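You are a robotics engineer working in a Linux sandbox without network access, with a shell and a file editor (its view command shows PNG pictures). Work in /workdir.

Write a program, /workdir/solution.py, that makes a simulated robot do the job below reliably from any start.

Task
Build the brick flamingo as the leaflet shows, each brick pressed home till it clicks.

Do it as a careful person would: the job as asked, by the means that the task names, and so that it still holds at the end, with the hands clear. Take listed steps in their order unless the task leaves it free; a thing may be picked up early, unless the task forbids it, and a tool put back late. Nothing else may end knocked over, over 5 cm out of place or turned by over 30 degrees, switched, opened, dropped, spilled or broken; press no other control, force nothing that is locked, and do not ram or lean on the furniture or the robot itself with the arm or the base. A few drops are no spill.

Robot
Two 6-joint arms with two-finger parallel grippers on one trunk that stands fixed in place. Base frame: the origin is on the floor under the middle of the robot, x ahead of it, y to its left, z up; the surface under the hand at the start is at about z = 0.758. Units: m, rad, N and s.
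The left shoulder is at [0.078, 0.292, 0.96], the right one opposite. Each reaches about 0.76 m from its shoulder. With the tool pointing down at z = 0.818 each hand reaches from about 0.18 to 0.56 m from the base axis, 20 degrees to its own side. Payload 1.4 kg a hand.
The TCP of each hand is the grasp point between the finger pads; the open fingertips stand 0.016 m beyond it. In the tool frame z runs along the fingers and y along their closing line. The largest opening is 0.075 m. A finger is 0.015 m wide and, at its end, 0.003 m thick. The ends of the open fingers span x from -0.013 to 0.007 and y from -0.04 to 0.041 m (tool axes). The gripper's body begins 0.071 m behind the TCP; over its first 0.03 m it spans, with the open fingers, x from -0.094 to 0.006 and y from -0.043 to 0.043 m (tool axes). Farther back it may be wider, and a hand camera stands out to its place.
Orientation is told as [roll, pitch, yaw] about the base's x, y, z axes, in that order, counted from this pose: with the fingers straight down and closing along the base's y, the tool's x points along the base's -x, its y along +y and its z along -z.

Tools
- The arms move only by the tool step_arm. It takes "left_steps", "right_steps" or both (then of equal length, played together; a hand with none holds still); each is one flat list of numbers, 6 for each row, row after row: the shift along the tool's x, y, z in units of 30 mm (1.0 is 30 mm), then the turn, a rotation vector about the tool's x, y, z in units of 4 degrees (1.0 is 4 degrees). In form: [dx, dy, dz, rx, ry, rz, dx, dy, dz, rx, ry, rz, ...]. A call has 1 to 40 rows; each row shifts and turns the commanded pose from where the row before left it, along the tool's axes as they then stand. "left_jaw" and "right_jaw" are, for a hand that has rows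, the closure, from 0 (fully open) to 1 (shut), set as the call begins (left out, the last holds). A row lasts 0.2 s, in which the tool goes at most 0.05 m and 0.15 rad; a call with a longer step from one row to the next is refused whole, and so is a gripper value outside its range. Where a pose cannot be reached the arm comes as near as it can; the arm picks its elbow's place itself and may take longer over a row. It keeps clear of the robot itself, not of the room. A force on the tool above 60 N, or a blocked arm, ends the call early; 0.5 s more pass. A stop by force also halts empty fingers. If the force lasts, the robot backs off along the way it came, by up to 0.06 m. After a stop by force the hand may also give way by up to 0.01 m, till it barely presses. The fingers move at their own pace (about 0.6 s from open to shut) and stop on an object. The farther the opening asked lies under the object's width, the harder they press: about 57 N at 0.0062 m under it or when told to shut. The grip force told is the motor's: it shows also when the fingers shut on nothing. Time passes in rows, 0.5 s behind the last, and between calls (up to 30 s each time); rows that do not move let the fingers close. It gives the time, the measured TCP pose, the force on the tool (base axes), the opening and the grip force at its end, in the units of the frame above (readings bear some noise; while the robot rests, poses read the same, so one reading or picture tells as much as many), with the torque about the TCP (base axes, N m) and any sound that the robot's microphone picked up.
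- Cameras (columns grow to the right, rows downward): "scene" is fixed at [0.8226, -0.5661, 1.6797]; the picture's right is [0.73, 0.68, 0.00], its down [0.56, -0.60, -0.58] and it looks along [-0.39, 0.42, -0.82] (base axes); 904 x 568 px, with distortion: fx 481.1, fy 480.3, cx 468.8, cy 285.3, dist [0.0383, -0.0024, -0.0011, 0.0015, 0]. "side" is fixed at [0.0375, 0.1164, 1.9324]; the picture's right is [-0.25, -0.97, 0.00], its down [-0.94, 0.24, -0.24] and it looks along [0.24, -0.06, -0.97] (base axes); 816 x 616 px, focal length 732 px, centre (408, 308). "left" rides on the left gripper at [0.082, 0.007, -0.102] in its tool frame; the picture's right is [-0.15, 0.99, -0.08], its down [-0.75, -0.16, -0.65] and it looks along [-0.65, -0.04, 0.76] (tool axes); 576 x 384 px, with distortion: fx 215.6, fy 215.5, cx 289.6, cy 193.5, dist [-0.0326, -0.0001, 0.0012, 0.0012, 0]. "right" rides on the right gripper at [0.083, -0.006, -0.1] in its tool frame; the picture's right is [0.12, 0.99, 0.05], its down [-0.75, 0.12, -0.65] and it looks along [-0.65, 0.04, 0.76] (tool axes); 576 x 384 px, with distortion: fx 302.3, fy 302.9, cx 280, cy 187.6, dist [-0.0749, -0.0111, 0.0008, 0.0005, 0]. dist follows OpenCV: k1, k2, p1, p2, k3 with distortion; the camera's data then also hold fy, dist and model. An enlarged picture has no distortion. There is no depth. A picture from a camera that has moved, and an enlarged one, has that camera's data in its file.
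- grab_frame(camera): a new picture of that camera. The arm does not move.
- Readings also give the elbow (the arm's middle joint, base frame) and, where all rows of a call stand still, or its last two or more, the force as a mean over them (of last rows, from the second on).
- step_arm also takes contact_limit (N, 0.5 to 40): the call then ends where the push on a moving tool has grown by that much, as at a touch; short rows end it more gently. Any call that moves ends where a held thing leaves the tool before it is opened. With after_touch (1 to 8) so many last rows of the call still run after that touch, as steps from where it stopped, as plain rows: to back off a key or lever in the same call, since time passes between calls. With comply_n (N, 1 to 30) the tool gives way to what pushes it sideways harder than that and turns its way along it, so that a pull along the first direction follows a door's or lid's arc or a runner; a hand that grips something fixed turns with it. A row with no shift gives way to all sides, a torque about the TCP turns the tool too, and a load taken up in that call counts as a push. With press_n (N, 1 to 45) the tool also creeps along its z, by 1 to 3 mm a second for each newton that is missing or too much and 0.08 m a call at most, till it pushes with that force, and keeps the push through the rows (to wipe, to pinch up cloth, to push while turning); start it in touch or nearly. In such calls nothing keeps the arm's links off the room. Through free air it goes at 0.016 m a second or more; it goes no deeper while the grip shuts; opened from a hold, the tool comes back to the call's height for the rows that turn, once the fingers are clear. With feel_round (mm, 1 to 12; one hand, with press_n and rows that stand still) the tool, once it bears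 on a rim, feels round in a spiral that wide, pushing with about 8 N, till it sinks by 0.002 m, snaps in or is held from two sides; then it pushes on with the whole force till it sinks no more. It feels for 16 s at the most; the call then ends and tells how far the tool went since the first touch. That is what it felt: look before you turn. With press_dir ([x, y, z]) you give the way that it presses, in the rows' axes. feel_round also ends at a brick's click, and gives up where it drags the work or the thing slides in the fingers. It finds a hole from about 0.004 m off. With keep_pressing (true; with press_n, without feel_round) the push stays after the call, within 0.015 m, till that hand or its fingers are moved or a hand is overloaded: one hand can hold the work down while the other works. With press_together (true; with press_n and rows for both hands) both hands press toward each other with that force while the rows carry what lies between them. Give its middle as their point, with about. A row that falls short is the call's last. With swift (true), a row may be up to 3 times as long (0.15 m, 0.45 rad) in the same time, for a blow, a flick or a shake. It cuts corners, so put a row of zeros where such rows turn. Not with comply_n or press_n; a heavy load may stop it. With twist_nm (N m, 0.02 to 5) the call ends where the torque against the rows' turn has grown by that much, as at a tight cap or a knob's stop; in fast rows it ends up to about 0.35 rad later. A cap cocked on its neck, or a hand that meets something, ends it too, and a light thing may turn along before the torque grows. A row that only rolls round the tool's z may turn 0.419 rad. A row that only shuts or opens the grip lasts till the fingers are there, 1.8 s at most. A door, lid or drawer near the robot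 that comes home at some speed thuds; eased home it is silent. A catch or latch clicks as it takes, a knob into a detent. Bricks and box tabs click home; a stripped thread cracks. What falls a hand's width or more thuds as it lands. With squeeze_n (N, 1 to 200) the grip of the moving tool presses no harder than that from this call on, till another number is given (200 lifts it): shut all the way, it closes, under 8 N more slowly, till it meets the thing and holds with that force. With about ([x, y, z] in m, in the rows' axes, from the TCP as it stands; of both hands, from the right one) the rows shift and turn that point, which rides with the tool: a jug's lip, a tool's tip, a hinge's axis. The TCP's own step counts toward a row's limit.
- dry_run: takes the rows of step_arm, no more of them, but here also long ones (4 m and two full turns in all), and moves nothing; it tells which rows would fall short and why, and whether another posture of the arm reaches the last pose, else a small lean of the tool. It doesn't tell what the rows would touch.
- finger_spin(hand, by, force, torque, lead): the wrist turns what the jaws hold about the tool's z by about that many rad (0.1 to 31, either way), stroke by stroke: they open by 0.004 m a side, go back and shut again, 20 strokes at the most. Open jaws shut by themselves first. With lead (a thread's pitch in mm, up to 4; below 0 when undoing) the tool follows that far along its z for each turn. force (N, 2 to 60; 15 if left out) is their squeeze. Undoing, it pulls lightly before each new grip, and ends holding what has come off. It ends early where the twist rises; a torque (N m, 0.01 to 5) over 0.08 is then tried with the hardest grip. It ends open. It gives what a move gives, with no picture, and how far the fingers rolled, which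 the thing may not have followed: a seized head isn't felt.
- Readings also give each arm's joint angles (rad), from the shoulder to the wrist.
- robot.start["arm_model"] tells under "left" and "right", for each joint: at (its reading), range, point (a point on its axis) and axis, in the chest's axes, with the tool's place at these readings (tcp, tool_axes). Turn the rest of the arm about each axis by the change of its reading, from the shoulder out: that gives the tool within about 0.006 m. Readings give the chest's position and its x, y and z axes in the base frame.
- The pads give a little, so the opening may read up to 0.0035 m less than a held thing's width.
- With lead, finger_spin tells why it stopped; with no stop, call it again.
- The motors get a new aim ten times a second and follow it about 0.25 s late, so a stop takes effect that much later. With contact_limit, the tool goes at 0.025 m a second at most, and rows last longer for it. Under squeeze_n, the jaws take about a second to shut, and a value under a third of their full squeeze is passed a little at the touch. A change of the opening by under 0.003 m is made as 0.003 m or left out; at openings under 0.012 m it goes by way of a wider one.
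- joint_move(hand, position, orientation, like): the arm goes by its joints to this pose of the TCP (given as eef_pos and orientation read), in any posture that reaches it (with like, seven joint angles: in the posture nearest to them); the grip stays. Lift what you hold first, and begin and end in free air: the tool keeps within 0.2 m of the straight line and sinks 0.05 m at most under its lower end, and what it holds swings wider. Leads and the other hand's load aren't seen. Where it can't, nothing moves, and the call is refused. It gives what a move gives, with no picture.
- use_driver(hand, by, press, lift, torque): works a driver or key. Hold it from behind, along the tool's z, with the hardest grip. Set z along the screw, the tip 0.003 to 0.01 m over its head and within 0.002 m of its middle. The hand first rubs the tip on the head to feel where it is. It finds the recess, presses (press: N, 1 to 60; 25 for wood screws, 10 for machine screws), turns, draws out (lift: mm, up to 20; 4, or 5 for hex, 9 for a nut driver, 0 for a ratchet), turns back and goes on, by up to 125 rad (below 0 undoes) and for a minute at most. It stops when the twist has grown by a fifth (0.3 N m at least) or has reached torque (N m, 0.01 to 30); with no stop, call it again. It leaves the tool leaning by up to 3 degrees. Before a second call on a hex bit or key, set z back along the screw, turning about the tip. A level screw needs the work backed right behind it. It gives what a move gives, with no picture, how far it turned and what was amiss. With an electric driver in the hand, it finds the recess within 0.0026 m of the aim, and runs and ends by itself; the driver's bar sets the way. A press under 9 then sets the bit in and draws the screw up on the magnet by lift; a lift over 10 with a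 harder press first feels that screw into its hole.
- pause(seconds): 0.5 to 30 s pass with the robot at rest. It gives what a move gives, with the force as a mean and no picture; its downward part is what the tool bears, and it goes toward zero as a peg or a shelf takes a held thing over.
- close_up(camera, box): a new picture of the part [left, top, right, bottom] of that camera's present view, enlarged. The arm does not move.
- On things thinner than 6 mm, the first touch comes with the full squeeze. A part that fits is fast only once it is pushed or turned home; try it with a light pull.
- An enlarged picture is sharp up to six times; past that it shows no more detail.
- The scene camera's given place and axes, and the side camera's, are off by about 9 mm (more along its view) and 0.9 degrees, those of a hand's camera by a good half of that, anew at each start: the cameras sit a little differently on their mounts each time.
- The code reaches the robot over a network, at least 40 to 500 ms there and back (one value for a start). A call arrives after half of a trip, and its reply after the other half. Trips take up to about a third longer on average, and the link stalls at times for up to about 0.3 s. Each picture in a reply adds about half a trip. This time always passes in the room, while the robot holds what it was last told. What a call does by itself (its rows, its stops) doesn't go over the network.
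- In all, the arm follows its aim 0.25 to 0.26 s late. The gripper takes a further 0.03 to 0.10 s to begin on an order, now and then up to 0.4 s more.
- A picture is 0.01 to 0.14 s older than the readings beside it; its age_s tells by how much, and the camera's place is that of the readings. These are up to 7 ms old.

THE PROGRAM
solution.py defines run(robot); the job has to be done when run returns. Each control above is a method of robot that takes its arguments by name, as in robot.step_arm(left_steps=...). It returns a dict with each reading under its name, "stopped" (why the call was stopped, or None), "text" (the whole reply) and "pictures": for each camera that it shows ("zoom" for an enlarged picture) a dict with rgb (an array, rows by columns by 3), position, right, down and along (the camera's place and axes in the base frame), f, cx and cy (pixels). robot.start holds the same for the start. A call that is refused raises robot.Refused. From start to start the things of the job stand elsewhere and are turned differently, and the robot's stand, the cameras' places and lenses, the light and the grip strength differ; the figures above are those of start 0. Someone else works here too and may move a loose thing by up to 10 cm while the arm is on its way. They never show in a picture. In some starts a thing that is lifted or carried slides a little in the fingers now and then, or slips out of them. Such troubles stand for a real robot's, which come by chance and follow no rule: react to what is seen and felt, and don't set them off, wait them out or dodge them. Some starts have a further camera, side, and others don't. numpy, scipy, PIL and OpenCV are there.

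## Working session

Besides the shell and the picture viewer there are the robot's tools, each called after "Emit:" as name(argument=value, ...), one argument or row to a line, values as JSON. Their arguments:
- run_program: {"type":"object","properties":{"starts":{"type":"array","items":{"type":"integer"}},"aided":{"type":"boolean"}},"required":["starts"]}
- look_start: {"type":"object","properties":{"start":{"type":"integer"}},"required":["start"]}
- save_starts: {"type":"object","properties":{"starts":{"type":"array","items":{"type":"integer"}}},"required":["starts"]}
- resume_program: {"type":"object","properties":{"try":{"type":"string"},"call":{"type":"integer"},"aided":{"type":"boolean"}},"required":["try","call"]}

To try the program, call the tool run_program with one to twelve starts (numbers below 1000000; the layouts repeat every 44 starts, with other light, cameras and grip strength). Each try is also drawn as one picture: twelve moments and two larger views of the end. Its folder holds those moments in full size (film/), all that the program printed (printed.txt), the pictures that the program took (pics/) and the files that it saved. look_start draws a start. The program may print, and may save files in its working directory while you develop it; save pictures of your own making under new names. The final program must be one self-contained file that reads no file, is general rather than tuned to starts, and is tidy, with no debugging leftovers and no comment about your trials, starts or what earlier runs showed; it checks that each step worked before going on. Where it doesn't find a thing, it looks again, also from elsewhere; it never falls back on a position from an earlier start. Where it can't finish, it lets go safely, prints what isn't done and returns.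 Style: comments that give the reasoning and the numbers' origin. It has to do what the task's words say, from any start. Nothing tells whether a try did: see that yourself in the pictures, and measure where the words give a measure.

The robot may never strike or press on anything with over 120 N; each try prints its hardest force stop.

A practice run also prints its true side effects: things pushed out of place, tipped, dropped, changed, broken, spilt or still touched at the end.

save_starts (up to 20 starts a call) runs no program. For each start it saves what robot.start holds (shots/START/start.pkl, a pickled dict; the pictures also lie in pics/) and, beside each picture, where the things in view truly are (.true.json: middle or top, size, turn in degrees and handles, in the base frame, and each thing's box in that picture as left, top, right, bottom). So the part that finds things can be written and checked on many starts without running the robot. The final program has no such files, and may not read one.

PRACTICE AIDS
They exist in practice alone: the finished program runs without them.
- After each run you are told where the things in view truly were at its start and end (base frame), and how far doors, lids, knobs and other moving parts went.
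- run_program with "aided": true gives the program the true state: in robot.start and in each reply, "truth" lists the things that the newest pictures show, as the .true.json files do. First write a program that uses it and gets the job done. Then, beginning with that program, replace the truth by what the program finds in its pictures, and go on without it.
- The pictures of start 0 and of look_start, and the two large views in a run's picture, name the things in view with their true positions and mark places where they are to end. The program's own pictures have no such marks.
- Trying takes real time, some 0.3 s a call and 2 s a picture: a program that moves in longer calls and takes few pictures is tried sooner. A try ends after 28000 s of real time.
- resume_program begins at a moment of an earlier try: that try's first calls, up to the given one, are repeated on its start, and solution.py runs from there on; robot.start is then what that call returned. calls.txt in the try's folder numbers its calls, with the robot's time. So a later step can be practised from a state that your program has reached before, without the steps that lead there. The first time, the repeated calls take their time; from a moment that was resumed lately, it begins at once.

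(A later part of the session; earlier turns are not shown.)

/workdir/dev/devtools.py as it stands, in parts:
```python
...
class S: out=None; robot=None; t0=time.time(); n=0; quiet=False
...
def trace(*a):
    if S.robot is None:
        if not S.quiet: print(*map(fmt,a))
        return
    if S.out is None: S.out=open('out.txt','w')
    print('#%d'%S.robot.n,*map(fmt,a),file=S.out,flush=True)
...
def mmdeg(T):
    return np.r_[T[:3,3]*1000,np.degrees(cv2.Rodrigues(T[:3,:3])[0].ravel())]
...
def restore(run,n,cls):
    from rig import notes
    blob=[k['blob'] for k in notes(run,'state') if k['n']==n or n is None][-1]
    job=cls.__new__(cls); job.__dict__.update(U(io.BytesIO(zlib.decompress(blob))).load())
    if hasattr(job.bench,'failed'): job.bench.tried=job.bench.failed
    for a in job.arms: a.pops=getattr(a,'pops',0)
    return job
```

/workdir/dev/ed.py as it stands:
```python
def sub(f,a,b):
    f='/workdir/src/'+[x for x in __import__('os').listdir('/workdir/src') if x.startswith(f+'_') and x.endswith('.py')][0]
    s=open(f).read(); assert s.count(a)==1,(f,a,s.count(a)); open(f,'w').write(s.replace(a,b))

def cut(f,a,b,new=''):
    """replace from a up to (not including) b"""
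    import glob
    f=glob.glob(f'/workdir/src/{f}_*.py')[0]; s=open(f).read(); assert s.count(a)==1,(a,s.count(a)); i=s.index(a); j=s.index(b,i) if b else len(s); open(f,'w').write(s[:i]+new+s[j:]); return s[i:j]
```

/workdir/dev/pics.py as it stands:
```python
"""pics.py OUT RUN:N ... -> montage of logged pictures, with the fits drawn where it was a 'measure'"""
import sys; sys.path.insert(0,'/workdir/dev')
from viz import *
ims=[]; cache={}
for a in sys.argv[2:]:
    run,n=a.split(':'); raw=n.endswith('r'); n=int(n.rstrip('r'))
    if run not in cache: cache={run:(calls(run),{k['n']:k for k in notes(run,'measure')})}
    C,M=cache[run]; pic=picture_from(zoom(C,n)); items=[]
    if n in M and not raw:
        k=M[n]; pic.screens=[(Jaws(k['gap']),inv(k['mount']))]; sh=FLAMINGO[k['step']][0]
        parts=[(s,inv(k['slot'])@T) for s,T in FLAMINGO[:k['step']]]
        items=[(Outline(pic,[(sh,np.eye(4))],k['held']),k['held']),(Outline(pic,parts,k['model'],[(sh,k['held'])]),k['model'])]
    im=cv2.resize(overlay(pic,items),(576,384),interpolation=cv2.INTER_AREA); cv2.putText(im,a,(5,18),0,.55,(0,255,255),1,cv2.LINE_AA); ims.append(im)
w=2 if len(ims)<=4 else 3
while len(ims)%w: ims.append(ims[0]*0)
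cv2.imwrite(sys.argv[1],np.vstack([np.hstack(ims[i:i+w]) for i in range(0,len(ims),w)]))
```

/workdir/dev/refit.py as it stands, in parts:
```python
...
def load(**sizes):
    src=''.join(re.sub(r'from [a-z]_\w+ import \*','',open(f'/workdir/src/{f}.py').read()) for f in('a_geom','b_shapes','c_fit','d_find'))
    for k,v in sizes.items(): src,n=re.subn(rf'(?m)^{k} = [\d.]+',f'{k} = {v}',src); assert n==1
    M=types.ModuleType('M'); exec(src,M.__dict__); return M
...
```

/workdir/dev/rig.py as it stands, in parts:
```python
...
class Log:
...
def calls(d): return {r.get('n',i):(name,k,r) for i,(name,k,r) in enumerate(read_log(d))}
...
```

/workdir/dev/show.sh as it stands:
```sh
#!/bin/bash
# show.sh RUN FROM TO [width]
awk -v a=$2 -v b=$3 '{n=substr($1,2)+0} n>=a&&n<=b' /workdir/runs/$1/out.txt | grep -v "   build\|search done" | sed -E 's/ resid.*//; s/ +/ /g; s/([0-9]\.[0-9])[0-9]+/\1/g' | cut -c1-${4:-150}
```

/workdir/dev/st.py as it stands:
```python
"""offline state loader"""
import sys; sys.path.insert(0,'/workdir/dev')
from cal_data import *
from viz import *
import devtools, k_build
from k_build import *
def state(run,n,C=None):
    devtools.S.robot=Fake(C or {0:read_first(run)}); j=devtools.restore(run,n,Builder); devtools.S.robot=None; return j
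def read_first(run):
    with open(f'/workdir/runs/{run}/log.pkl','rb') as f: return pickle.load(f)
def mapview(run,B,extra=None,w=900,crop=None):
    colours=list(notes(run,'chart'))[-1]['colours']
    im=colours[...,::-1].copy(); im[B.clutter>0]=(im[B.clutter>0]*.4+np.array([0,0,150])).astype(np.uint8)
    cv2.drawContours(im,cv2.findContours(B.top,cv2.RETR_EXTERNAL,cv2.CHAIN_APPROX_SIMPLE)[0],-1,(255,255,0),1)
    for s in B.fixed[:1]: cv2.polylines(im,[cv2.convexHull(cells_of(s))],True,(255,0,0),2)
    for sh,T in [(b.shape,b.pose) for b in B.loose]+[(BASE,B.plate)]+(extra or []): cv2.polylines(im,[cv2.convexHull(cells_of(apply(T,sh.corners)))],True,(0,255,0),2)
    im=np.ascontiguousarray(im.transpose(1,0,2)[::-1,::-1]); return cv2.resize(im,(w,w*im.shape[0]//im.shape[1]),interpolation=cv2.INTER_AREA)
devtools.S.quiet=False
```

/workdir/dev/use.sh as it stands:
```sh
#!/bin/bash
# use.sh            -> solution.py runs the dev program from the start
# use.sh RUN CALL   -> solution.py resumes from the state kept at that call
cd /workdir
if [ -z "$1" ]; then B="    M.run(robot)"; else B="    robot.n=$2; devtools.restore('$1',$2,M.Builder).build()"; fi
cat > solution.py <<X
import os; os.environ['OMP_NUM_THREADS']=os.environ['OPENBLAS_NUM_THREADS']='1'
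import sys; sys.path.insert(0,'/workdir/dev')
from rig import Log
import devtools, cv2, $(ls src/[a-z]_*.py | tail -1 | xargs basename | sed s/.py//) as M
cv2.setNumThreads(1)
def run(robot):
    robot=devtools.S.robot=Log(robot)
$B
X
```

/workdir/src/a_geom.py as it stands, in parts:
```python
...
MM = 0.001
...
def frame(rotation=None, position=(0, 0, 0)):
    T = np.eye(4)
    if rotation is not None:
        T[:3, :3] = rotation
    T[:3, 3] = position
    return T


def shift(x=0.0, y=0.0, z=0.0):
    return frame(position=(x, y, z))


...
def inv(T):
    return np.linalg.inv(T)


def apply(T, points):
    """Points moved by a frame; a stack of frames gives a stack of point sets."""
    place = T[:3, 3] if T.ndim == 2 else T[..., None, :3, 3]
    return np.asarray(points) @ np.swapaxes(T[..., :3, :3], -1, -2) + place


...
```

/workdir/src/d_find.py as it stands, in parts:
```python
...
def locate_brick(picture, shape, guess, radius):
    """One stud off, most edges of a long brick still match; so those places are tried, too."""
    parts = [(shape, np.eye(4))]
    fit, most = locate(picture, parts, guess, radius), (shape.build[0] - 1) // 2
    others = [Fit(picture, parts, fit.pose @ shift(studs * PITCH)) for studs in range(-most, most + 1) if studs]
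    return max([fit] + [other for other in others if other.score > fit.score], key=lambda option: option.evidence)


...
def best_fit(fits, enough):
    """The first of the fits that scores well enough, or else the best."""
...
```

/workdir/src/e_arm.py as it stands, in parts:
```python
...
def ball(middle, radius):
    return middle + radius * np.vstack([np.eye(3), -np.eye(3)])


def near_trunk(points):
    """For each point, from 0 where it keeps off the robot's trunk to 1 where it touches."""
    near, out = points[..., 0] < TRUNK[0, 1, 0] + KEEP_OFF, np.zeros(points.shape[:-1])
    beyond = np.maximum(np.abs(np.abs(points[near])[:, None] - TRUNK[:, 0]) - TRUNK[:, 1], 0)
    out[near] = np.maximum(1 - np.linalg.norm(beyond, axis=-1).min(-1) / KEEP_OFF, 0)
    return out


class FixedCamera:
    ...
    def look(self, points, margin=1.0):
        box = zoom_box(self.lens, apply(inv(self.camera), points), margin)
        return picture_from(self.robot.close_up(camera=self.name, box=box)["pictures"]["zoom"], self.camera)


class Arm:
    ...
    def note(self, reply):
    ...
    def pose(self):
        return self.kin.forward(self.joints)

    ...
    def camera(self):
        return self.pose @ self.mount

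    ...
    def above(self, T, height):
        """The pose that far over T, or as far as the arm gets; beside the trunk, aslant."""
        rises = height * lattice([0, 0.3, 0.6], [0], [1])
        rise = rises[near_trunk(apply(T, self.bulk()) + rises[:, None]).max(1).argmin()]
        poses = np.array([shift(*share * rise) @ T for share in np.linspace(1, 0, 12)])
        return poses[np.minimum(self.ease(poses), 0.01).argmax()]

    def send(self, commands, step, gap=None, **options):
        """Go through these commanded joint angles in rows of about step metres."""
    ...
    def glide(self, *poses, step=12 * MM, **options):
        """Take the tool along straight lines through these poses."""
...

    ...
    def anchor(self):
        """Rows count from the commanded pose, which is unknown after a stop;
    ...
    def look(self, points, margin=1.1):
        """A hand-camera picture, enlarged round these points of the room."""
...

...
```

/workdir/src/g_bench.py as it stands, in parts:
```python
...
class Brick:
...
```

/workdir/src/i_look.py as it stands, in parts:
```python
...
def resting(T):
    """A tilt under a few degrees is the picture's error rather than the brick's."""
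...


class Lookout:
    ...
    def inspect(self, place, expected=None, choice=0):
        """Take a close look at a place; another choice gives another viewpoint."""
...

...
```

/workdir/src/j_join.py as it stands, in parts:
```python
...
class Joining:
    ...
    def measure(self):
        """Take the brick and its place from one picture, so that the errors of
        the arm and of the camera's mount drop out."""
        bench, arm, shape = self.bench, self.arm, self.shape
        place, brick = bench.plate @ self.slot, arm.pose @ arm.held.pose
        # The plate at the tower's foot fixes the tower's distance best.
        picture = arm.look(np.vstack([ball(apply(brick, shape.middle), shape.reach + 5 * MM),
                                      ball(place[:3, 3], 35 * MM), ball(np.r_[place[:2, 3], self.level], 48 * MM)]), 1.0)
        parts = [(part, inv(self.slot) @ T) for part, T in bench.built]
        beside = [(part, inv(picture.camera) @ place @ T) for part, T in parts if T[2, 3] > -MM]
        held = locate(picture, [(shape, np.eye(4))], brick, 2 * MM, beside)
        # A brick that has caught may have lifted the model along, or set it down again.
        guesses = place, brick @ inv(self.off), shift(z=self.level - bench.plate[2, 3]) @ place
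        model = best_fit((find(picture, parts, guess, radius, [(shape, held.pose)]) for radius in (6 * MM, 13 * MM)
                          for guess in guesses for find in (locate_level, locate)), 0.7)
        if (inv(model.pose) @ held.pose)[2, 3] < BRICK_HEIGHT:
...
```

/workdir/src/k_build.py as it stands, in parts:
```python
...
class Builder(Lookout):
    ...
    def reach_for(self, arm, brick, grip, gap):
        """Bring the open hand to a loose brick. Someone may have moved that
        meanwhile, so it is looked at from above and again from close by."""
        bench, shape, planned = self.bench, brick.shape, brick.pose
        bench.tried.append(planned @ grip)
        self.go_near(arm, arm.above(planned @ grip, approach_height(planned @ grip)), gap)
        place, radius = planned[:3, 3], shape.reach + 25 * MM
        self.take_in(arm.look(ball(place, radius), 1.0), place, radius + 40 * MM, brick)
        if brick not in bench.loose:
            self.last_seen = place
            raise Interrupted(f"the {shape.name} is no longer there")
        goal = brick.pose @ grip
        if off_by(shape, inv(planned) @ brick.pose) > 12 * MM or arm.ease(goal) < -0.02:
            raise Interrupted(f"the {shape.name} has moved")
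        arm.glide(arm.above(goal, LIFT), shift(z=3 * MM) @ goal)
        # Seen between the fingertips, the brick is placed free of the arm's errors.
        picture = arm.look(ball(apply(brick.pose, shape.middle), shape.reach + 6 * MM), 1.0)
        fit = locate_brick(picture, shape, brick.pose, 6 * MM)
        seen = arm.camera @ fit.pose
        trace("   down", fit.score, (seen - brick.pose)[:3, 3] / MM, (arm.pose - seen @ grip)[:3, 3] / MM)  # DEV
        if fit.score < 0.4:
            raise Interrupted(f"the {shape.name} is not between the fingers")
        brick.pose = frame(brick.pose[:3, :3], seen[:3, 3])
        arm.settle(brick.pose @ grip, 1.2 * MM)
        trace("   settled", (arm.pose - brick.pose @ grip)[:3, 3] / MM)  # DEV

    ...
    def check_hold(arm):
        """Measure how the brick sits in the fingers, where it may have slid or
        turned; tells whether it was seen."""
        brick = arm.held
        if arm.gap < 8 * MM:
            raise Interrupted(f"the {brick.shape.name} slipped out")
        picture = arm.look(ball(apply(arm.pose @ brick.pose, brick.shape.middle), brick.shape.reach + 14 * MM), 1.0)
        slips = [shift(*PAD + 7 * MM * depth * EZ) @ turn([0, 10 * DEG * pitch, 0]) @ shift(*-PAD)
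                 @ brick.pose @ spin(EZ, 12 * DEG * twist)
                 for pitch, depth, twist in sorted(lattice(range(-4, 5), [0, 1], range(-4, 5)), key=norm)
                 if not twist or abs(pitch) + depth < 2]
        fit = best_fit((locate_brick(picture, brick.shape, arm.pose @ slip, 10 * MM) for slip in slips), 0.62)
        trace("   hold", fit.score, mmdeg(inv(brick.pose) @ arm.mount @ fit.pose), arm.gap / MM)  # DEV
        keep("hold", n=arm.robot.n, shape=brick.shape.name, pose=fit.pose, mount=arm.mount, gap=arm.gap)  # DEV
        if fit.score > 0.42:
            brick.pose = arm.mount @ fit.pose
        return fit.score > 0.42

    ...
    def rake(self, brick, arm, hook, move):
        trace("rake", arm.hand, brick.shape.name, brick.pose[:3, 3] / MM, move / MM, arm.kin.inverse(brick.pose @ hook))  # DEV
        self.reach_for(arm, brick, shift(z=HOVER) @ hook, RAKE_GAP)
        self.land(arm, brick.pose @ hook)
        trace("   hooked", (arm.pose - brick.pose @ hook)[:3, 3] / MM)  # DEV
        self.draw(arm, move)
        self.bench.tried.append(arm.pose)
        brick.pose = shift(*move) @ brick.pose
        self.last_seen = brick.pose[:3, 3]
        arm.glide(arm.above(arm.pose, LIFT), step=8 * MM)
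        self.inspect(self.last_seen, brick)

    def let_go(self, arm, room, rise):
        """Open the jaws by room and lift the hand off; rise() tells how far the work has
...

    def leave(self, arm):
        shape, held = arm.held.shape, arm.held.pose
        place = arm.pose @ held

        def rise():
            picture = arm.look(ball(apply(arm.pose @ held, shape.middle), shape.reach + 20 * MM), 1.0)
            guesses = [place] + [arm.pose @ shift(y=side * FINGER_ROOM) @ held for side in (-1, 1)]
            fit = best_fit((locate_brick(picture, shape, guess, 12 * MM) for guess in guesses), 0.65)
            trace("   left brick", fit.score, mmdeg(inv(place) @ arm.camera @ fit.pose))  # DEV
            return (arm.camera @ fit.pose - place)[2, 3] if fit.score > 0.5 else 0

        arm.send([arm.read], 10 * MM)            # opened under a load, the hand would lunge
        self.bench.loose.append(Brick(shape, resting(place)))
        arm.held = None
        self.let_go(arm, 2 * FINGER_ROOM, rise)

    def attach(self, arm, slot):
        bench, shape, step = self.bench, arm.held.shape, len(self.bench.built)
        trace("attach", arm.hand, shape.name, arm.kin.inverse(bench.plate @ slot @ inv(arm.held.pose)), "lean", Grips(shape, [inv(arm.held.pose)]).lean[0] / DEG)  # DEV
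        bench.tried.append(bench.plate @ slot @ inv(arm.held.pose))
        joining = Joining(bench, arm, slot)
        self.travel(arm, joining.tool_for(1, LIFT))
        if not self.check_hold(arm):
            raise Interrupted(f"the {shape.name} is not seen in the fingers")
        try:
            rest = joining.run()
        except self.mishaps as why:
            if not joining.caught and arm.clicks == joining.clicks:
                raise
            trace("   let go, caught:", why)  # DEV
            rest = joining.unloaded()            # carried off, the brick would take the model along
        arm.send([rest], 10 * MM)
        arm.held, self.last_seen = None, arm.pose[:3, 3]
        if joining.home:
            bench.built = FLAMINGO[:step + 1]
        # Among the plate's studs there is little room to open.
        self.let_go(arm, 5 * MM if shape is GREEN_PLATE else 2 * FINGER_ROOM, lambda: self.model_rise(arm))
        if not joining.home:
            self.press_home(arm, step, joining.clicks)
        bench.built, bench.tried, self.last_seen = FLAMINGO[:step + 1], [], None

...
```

View /tmp/p.png

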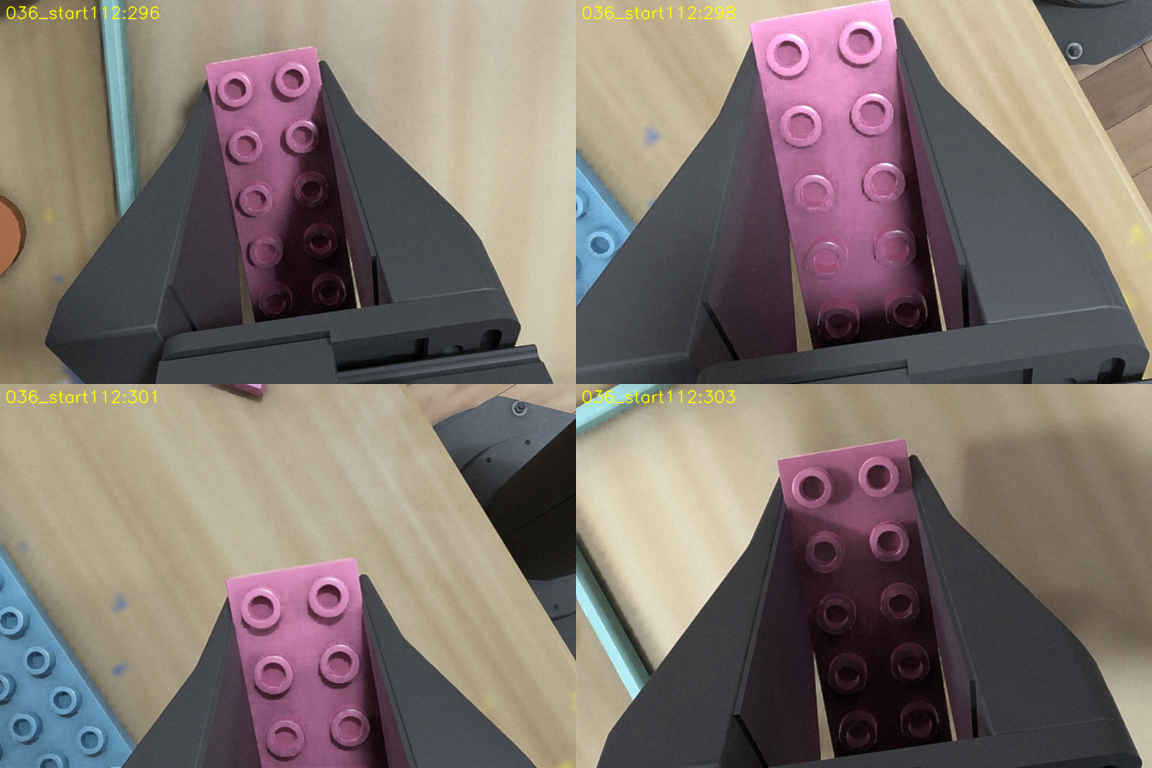

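```bash
cd /workdir && dev/show.sh 031_start92 456 470 130; dev/show.sh 031_start92 488 620 130 | head -8;  python3 - <<'E'
import sys; sys.path.insert(0,'/workdir/dev')
from st import *
C=calls('031_start92')
for n in range(456,473):
    c=C[n]; r=c[2]
    print(n,c[0],{k:v for k,v in c[1].items() if 'steps' not in k and k!='box'}, r.get('left_eef_pos'), r.get('left_orientation'), r.get('left_finger_gap'), r.get('left_wrist_force'))
E
python3 dev/pics.py /tmp/p.png 031_start92:458 031_start92:460 031_start92:470 031_start92:474
```

```text
#456 left [0.4 -0.3 1.5 -0.6 0.0 0.0]
#456 BUILT 4
#456 -- state, built 4 t 698 cpu 70.5
#456 plan (inf)
#456 rake left orange round brick [735 476 757] [-40 0.0 0.0] [0.4 1.3 -0.8 -1.4 -0.4 1.2]
#458 again orange round brick 0.6 True [-0.7 -1.9 2.0] 0.1 ((orange round brick 92)) 91.9
#460 down 0.7 [0.3 1.2 -0.0] [-1.9 -1.3 4.0]
#464 settled [0.5 0.3 -0.9]
#465 hooked [0.8 0.7 1.5]
#470 again orange round brick 0.0 False [0.6 15 -19] 9.0 () -78
#470 -- state, built 4 t 722 cpu 72.3
#513 new orange round brick [409 363 759] -62.6 0
#513 plan (0.8)
#513 pick left orange round brick [409 363 759] lean [0.0] twist 0 pad [0.0 0.0 13] [0.0 0.5 0.3 -0.9 -0.0 -1.1]
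#515 again orange round brick 0.6 True [3.2 0.3 1.1] 1.1 ((orange round brick 79.7)) 79.8
#517 down 0.7 [-0.8 0.2 -0.6] [-0.3 -0.2 2.5]
#518 settled [-0.3 0.1 0.7]
#521 hold 0.7 [0.1 0.0 -0.7 0.1 0.5 0.1] 30.6
#521 deliver [0.3 inf 0.2 0.3] inf
456 close_up {'camera': 'left'} None None None None
457 step_arm {'left_jaw': 0.4666666666666667} [0.7288, 0.474, 0.8671] [-1.032, -0.04, 1.428] 0.0396 [-12.2, -5.9, 0.6]
458 close_up {'camera': 'left'} None None None None
459 step_arm {} [0.7253, 0.4723, 0.8201] [-1.021, -0.038, 1.417] 0.0396 [-1.6, 0.1, 3.5]
460 close_up {'camera': 'left'} None None None None
461 step_arm {} [0.7267, 0.474, 0.8124] [-1.026, -0.031, 1.414] 0.0396 [-5.2, -2.2, 2.4]
462 step_arm {} [0.7276, 0.472, 0.8143] [-1.031, -0.039, 1.41] 0.0396 [10.9, 5.0, -2.5]
463 step_arm {} [0.7272, 0.4737, 0.8138] [-1.03, -0.035, 1.417] 0.0396 [-1.2, -0.4, -1.5]
464 step_arm {} [0.7284, 0.4738, 0.8151] [-1.028, -0.044, 1.422] 0.0396 [11.3, 5.5, -3.3]
465 step_arm {} [0.7286, 0.4741, 0.8096] [-1.04, -0.049, 1.417] 0.0392 [-5.8, -3.4, 5.3]
466 step_arm {} [0.6891, 0.4727, 0.8104] [-1.04, -0.056, 1.419] 0.0392 [6.5, 1.6, 0.2]
467 step_arm {} [0.6899, 0.4701, 0.8119] [-1.047, -0.057, 1.416] 0.0396 [8.9, 4.2, -2.6]
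468 step_arm {} [0.6875, 0.4681, 0.8379] [-1.034, -0.049, 1.414] 0.0396 [3.8, 1.6, -2.3]
469 step_arm {'left_jaw': 0.0} [0.6227, 0.4453, 0.8882] [-0.602, -0.045, 1.696] 0.0749 [0.8, 1.5, -1.2]
470 close_up {'camera': 'left'} None None None None
471 step_arm {'left_jaw': 0.0} [0.6215, 0.4466, 0.8871] [-0.599, -0.042, 1.698] 0.0749 [-4.3, -1.7, 0.0]
472 close_up {'camera': 'left'} None None None None
```

View /tmp/p.png

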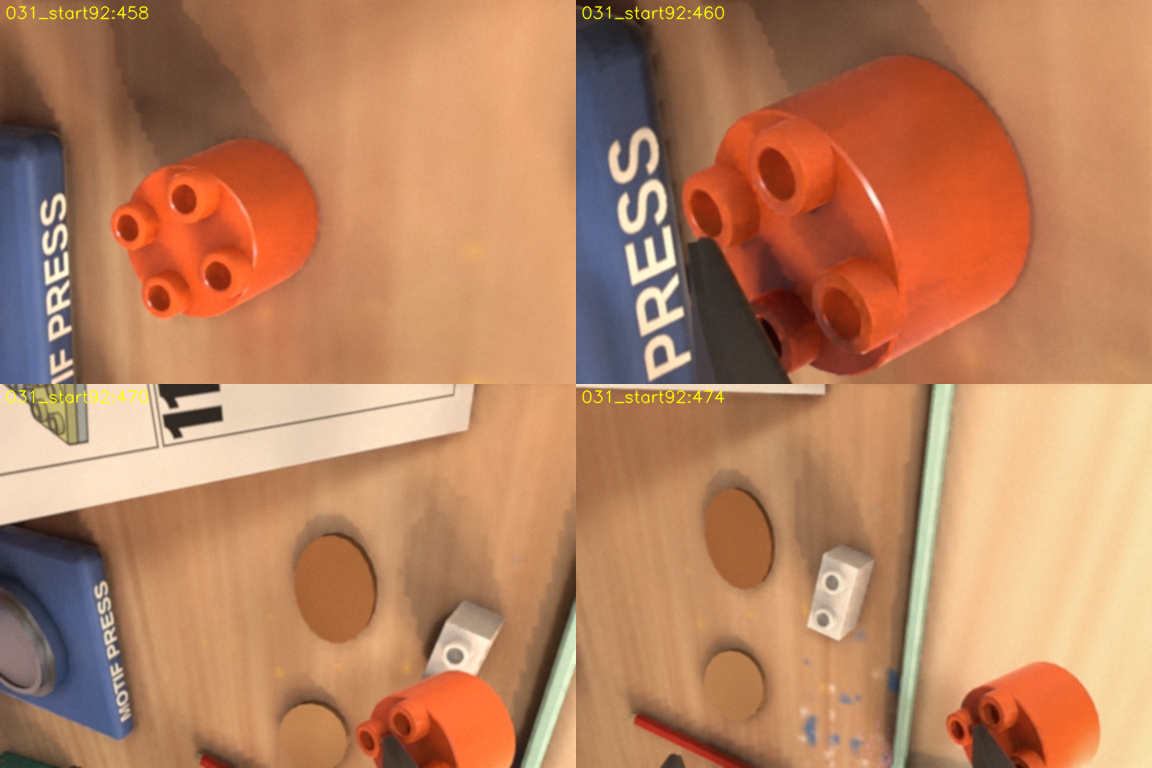

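```bash
cd /workdir && python3 - <<'E'
import sys; sys.path.insert(0,'/workdir/dev')
from ed import *
sub('e','''def near_trunk(points):''','''def around(shape, T, margin):
    return np.vstack([ball(corner, margin) for corner in apply(T, shape.corners)])


def near_trunk(points):''')
sub('k','ball(apply(brick.pose, shape.middle), shape.reach + 6 * MM)','around(shape, brick.pose, 7 * MM)')
sub('k','ball(apply(arm.pose @ brick.pose, brick.shape.middle), brick.shape.reach + 14 * MM)','around(brick.shape, arm.pose @ brick.pose, 13 * MM)')
sub('j','''np.vstack([ball(apply(brick, shape.middle), shape.reach + 5 * MM),
                                      ball(place[:3, 3], 35 * MM), ball(np.r_[place[:2, 3], self.level], 48 * MM)])''','''np.vstack([around(shape, brick, 4 * MM), ball(place[:3, 3], 35 * MM),
                                      ball(np.r_[place[:2, 3], self.level], 48 * MM)])''')
cut('k','    def leave(self, arm):','    def attach(','''    def leave_brick(self, arm, shape, held, room):
        """Let go of a loose brick that lies at held in the tool's frame."""
        place = arm.pose @ held

        def rise():
            picture = arm.look(around(shape, arm.pose @ held, 20 * MM), 1.0)
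            guesses = [place] + [arm.pose @ shift(y=side * room / 2) @ held for side in (-1, 1)]
            fit = best_fit((locate_brick(picture, shape, guess, 12 * MM) for guess in guesses), 0.65)
            trace("   left brick", fit.score, mmdeg(inv(place) @ arm.camera @ fit.pose))  # DEV
            return (arm.camera @ fit.pose - place)[2, 3] if fit.score > 0.5 else 0

        self.let_go(arm, room, rise)

    def leave(self, arm):
        brick = arm.held
        arm.send([arm.read], 10 * MM)            # opened under a load, the hand would lunge
        self.bench.loose.append(Brick(brick.shape, resting(arm.pose @ brick.pose)))
        arm.held = None
        self.leave_brick(arm, brick.shape, brick.pose, 2 * FINGER_ROOM)

''')
sub('k','''        arm.glide(arm.above(arm.pose, LIFT), step=8 * MM)
        self.inspect(self.last_seen, brick)''','''        self.leave_brick(arm, brick.shape, inv(hook), 0)
        self.inspect(self.last_seen, brick)''')
E
grep -n "self.corners" src/b_shapes.py; cat dev/devtools.py | sed -n 1,80p
cat > /tmp/t.py <<'E'
import sys; sys.path.insert(0,'/workdir/dev')
from st import *
import pickle
C=calls('031_start92'); j=state('031_start92',456,C); arm=j.arms[0]
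brick=[b for b in j.bench.loose if b.shape.colour=='orange'][0]
arm.note(C[465][2]); held=inv(arm.pose)@brick.pose
arm.note(C[467][2]); low=arm.pose
pickle.dump((held,low),open('/tmp/rk.pkl','wb')); print(held,low)
E
python3 /tmp/t.py
```

```text
26:        self.corners = np.asarray(corners, float)
27:        self.planes = np.unique(ConvexHull(self.corners).equations.round(7), axis=0)
104:            self.corners = np.vstack([points[::3] for points, _ in edges])
113:            self.corners = np.vstack([near, far])
114:            self.body = Convex(self.corners)
121:        self.reach = float(np.linalg.norm(self.corners[:, :2], axis=1).max())
126:        return [apply(T, self.corners), apply(T, lattice(*zip(low, high), [self.studs.top]))]
"""tracing used only by lines marked DEV"""
import pickle, time, numpy as np, cv2
np.set_printoptions(precision=2,suppress=True,linewidth=200)
class S: out=None; robot=None; t0=time.time(); n=0; quiet=False
def fmt(a):
    if isinstance(a,(float,np.floating)): return '%.3g'%a if abs(a)<100 else '%.0f'%a
    if isinstance(a,np.ndarray) and a.ndim==1 and a.dtype.kind=='f': return '['+' '.join('%.2f'%v if abs(v)<10 else '%.0f'%v for v in a)+']'
    if isinstance(a,(list,tuple)): return '('+' '.join(fmt(v) for v in a)+')'
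    return str(a)
def trace(*a):
    if S.robot is None:
        if not S.quiet: print(*map(fmt,a))
        return
    if S.out is None: S.out=open('out.txt','w')
    print('#%d'%S.robot.n,*map(fmt,a),file=S.out,flush=True)
def keep(tag,**data):
    """store data; pictures are stored by the number of the call that took them"""
    if S.robot is not None: S.robot.note(tag,data)
def mmdeg(T):
    return np.r_[T[:3,3]*1000,np.degrees(cv2.Rodrigues(T[:3,:3])[0].ravel())]
import zlib, io, sys
class P(pickle.Pickler):
    def persistent_id(s,o):
        if o is S.robot: return 'robot'
        if o is S.robot.Refused: return 'refused'
        if type(o).__name__=='Shape': return o.name
class U(pickle.Unpickler):
    def persistent_load(s,k):
        import b_shapes
        return S.robot if k=='robot' else getattr(S.robot,'Refused',KeyError) if k=='refused' else {x.name:x for x in b_shapes.SHAPES}[k]
def checkpoint(job):
    if S.robot is None: return
    b=io.BytesIO(); P(b).dump(job.__dict__); keep('state',n=S.robot.n,blob=zlib.compress(b.getvalue(),1)); trace('-- state, built',len(job.bench.built)-1,'t',time.time()-S.t0,'cpu',time.process_time())
def restore(run,n,cls):
    from rig import notes
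    blob=[k['blob'] for k in notes(run,'state') if k['n']==n or n is None][-1]
    job=cls.__new__(cls); job.__dict__.update(U(io.BytesIO(zlib.decompress(blob))).load())
    if hasattr(job.bench,'failed'): job.bench.tried=job.bench.failed
    for a in job.arms: a.pops=getattr(a,'pops',0)
    return job
[[ 0.76 -0.65 -0.01  0.  ]
 [-0.35 -0.39 -0.85  0.04]
 [ 0.55  0.65 -0.52  0.03]
 [ 0.    0.    0.    1.  ]] [[-0.12 -0.51  0.85  0.7 ]
 [-0.99  0.08 -0.1   0.47]
 [-0.02 -0.86 -0.51  0.81]
 [ 0.    0.    0.    1.  ]]
```

```bash
cd /workdir && cat > solution.py <<'E'
import os; os.environ['OMP_NUM_THREADS']=os.environ['OPENBLAS_NUM_THREADS']='1'
import sys; sys.path.insert(0,'/workdir/dev')
from rig import Log
import devtools, cv2, pickle
from k_build import *
def run(robot):
    robot=devtools.S.robot=Log(robot)
    j=devtools.restore('031_start92',456,Builder)
    held,low=pickle.load(open('/tmp/rk.pkl','rb'))
    arm=j.arms[0]; arm.note(robot.start); arm.anchor()
    arm.glide(low); j.leave_brick(arm,[b for b in j.bench.loose if b.shape.colour=='orange'][0].shape,held,0)
E
cp /tmp/rk.pkl dev/rk.pkl; sed -i 's#/tmp/rk.pkl#/workdir/dev/rk.pkl#' solution.py
```

```text
(no output)
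```

Emit:
resume_program(
  try="031_start92",
  call=468,
)

```text
start 92: the program ran to its end; ended at 673 s after 5 calls; force stops 0; side effects: none; picture: runs/037_start92/film.png
truly, at the start (base frame, m): light blue base plate middle [0.49, 0.186, 0.761], turned -87.0 degrees; light green two-by-two building plate middle [0.441, 0.411, 0.766], turned 122.0 degrees; orange round brick middle [0.39, 0.196, 0.768], turned -151.0 degrees; orange round brick middle [0.73, 0.473, 0.768], turned -147.0 degrees; orange round brick middle [0.405, 0.48, 0.773], turned -163.0 degrees; orange round brick middle [0.546, -0.307, 0.768], turned -43.0 degrees; pink two-by-six brick middle [0.334, 0.567, 0.768], turned 41.0 degrees; pink two-by-four brick middle [0.573, 0.037, 0.768], turned 9.0 degrees; white two-by-two sloped brick middle [0.332, 0.132, 0.768], turned -7.0 degrees; pink round brick middle [0.574, -0.213, 0.773], turned 15.0 degrees; red two-by-two sloped brick middle [0.415, -0.322, 0.768], turned 107.0 degrees; pink round brick middle [0.478, -0.317, 0.768], turned -141.0 degrees; pink two-by-three brick middle [0.4, 0.115, 0.768], turned -109.0 degrees; white one-by-two brick middle [0.603, 0.458, 0.768], turned 82.0 degrees; black two-by-two sloped brick middle [0.487, 0.603, 0.768], turned -174.0 degrees; pink two-by-two building plate middle [0.495, 0.043, 0.761], turned -170.0 degrees
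truly, at the end (base frame, m): light blue base plate middle [0.487, 0.186, 0.761], turned -88.0 degrees; light green two-by-two building plate middle [0.521, 0.123, 0.768], turned 91.0 degrees; orange round brick middle [0.487, 0.17, 0.774], turned 1.0 degrees; orange round brick middle [0.691, 0.469, 0.768], turned -147.0 degrees; orange round brick middle [0.486, 0.218, 0.774], turned -179.0 degrees; orange round brick middle [0.487, 0.17, 0.793], turned -89.0 degrees; pink two-by-six brick middle [0.334, 0.567, 0.768], turned 41.0 degrees; pink two-by-four brick middle [0.573, 0.037, 0.768], turned 9.0 degrees; white two-by-two sloped brick middle [0.332, 0.132, 0.768], turned -7.0 degrees; pink round brick middle [0.574, -0.213, 0.773], turned 15.0 degrees; red two-by-two sloped brick middle [0.415, -0.322, 0.768], turned 107.0 degrees; pink round brick middle [0.478, -0.317, 0.768], turned -141.0 degrees; pink two-by-three brick middle [0.4, 0.115, 0.768], turned -109.0 degrees; white one-by-two brick middle [0.603, 0.458, 0.768], turned 82.0 degrees; black two-by-two sloped brick middle [0.487, 0.603, 0.768], turned -174.0 degrees; pink two-by-two building plate middle [0.495, 0.043, 0.761], turned -170.0 degrees
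```

```bash
cd /workdir && cat runs/037*/out.txt; python3 dev/pics.py /tmp/p.png 037_start92:5
```

```text
#5    left brick 0.797 [-0.75 -0.10 1.73 -0.06 -0.52 -1.01]
```

View /tmp/p.png

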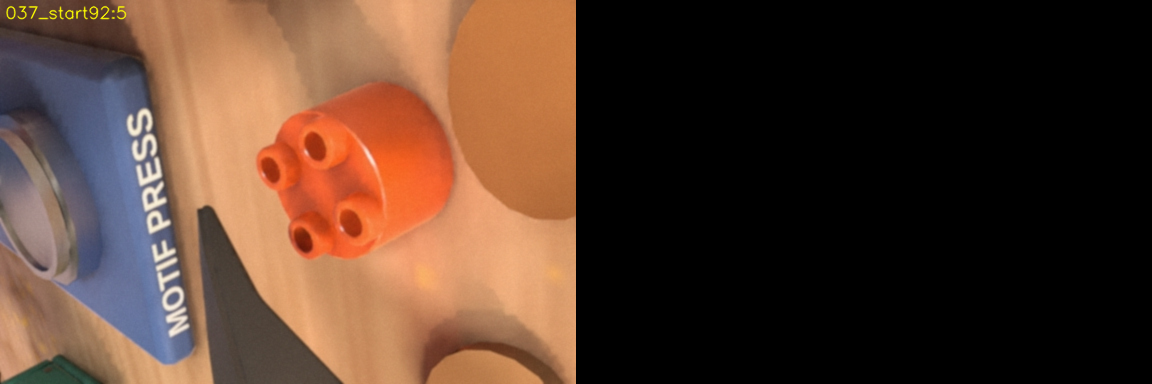

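```bash
cd /workdir && python3 - <<'E'
s=open('solution.py').read()
s=s[:s.index('    arm.glide(low)')]+'''    shape=[b for b in j.bench.loose if b.shape.colour=='orange'][0].shape
    picture=arm.look(around(shape, arm.pose @ held, 20 * MM), 1.0)
    for g in (low@held, arm.pose@held):
        fit=locate_brick(picture,shape,g,12*MM); print(fit.score, mmdeg(inv(low@held)@arm.camera@fit.pose))
'''
open('solution.py','w').write(s)
E
```

```text
(no output)
```

Emit:
resume_program(
  try="031_start92",
  call=468,
)

```text
start 92: the program ran to its end; ended at 668 s after 2 calls; force stops 0; side effects: flamingo is still touched; picture: runs/038_start92/film.png
truly, at the start (base frame, m): light blue base plate middle [0.49, 0.186, 0.761], turned -87.0 degrees; light green two-by-two building plate middle [0.441, 0.411, 0.766], turned 122.0 degrees; orange round brick middle [0.39, 0.196, 0.768], turned -151.0 degrees; orange round brick middle [0.73, 0.473, 0.768], turned -147.0 degrees; orange round brick middle [0.405, 0.48, 0.773], turned -163.0 degrees; orange round brick middle [0.546, -0.307, 0.768], turned -43.0 degrees; pink two-by-six brick middle [0.334, 0.567, 0.768], turned 41.0 degrees; pink two-by-four brick middle [0.573, 0.037, 0.768], turned 9.0 degrees; white two-by-two sloped brick middle [0.332, 0.132, 0.768], turned -7.0 degrees; pink round brick middle [0.574, -0.213, 0.773], turned 15.0 degrees; red two-by-two sloped brick middle [0.415, -0.322, 0.768], turned 107.0 degrees; pink round brick middle [0.478, -0.317, 0.768], turned -141.0 degrees; pink two-by-three brick middle [0.4, 0.115, 0.768], turned -109.0 degrees; white one-by-two brick middle [0.603, 0.458, 0.768], turned 82.0 degrees; black two-by-two sloped brick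 middle [0.487, 0.603, 0.768], turned -174.0 degrees; pink two-by-two building plate middle [0.495, 0.043, 0.761], turned -170.0 degrees
truly, at the end (base frame, m): light blue base plate middle [0.487, 0.186, 0.761], turned -88.0 degrees; light green two-by-two building plate middle [0.521, 0.123, 0.768], turned 91.0 degrees; orange round brick middle [0.487, 0.17, 0.774], turned 1.0 degrees; orange round brick middle [0.689, 0.469, 0.793], turned -147.0 degrees; orange round brick middle [0.486, 0.218, 0.774], turned -179.0 degrees; orange round brick middle [0.487, 0.17, 0.793], turned -89.0 degrees; pink two-by-six brick middle [0.334, 0.567, 0.768], turned 41.0 degrees; pink two-by-four brick middle [0.573, 0.037, 0.768], turned 9.0 degrees; white two-by-two sloped brick middle [0.332, 0.132, 0.768], turned -7.0 degrees; pink round brick middle [0.574, -0.213, 0.773], turned 15.0 degrees; red two-by-two sloped brick middle [0.415, -0.322, 0.768], turned 107.0 degrees; pink round brick middle [0.478, -0.317, 0.768], turned -141.0 degrees; pink two-by-three brick middle [0.4, 0.115, 0.768], turned -109.0 degrees; white one-by-two brick middle [0.603, 0.458, 0.768], turned 82.0 degrees; black two-by-two sloped brick middle [0.487, 0.603, 0.768], turned -174.0 degrees; pink two-by-two building plate middle [0.495, 0.043, 0.761], turned -170.0 degrees
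0.24847079817920403 [-1.15 -4.4  16.94  0.34  0.03  0.28]
0.8188354882949103 [-1.16 -3.53 25.94 -0.93  0.   -0.79]
```

```bash
cd /workdir && cp -r src bak/src_039 && dev/use.sh
```

```text
(no output)
```

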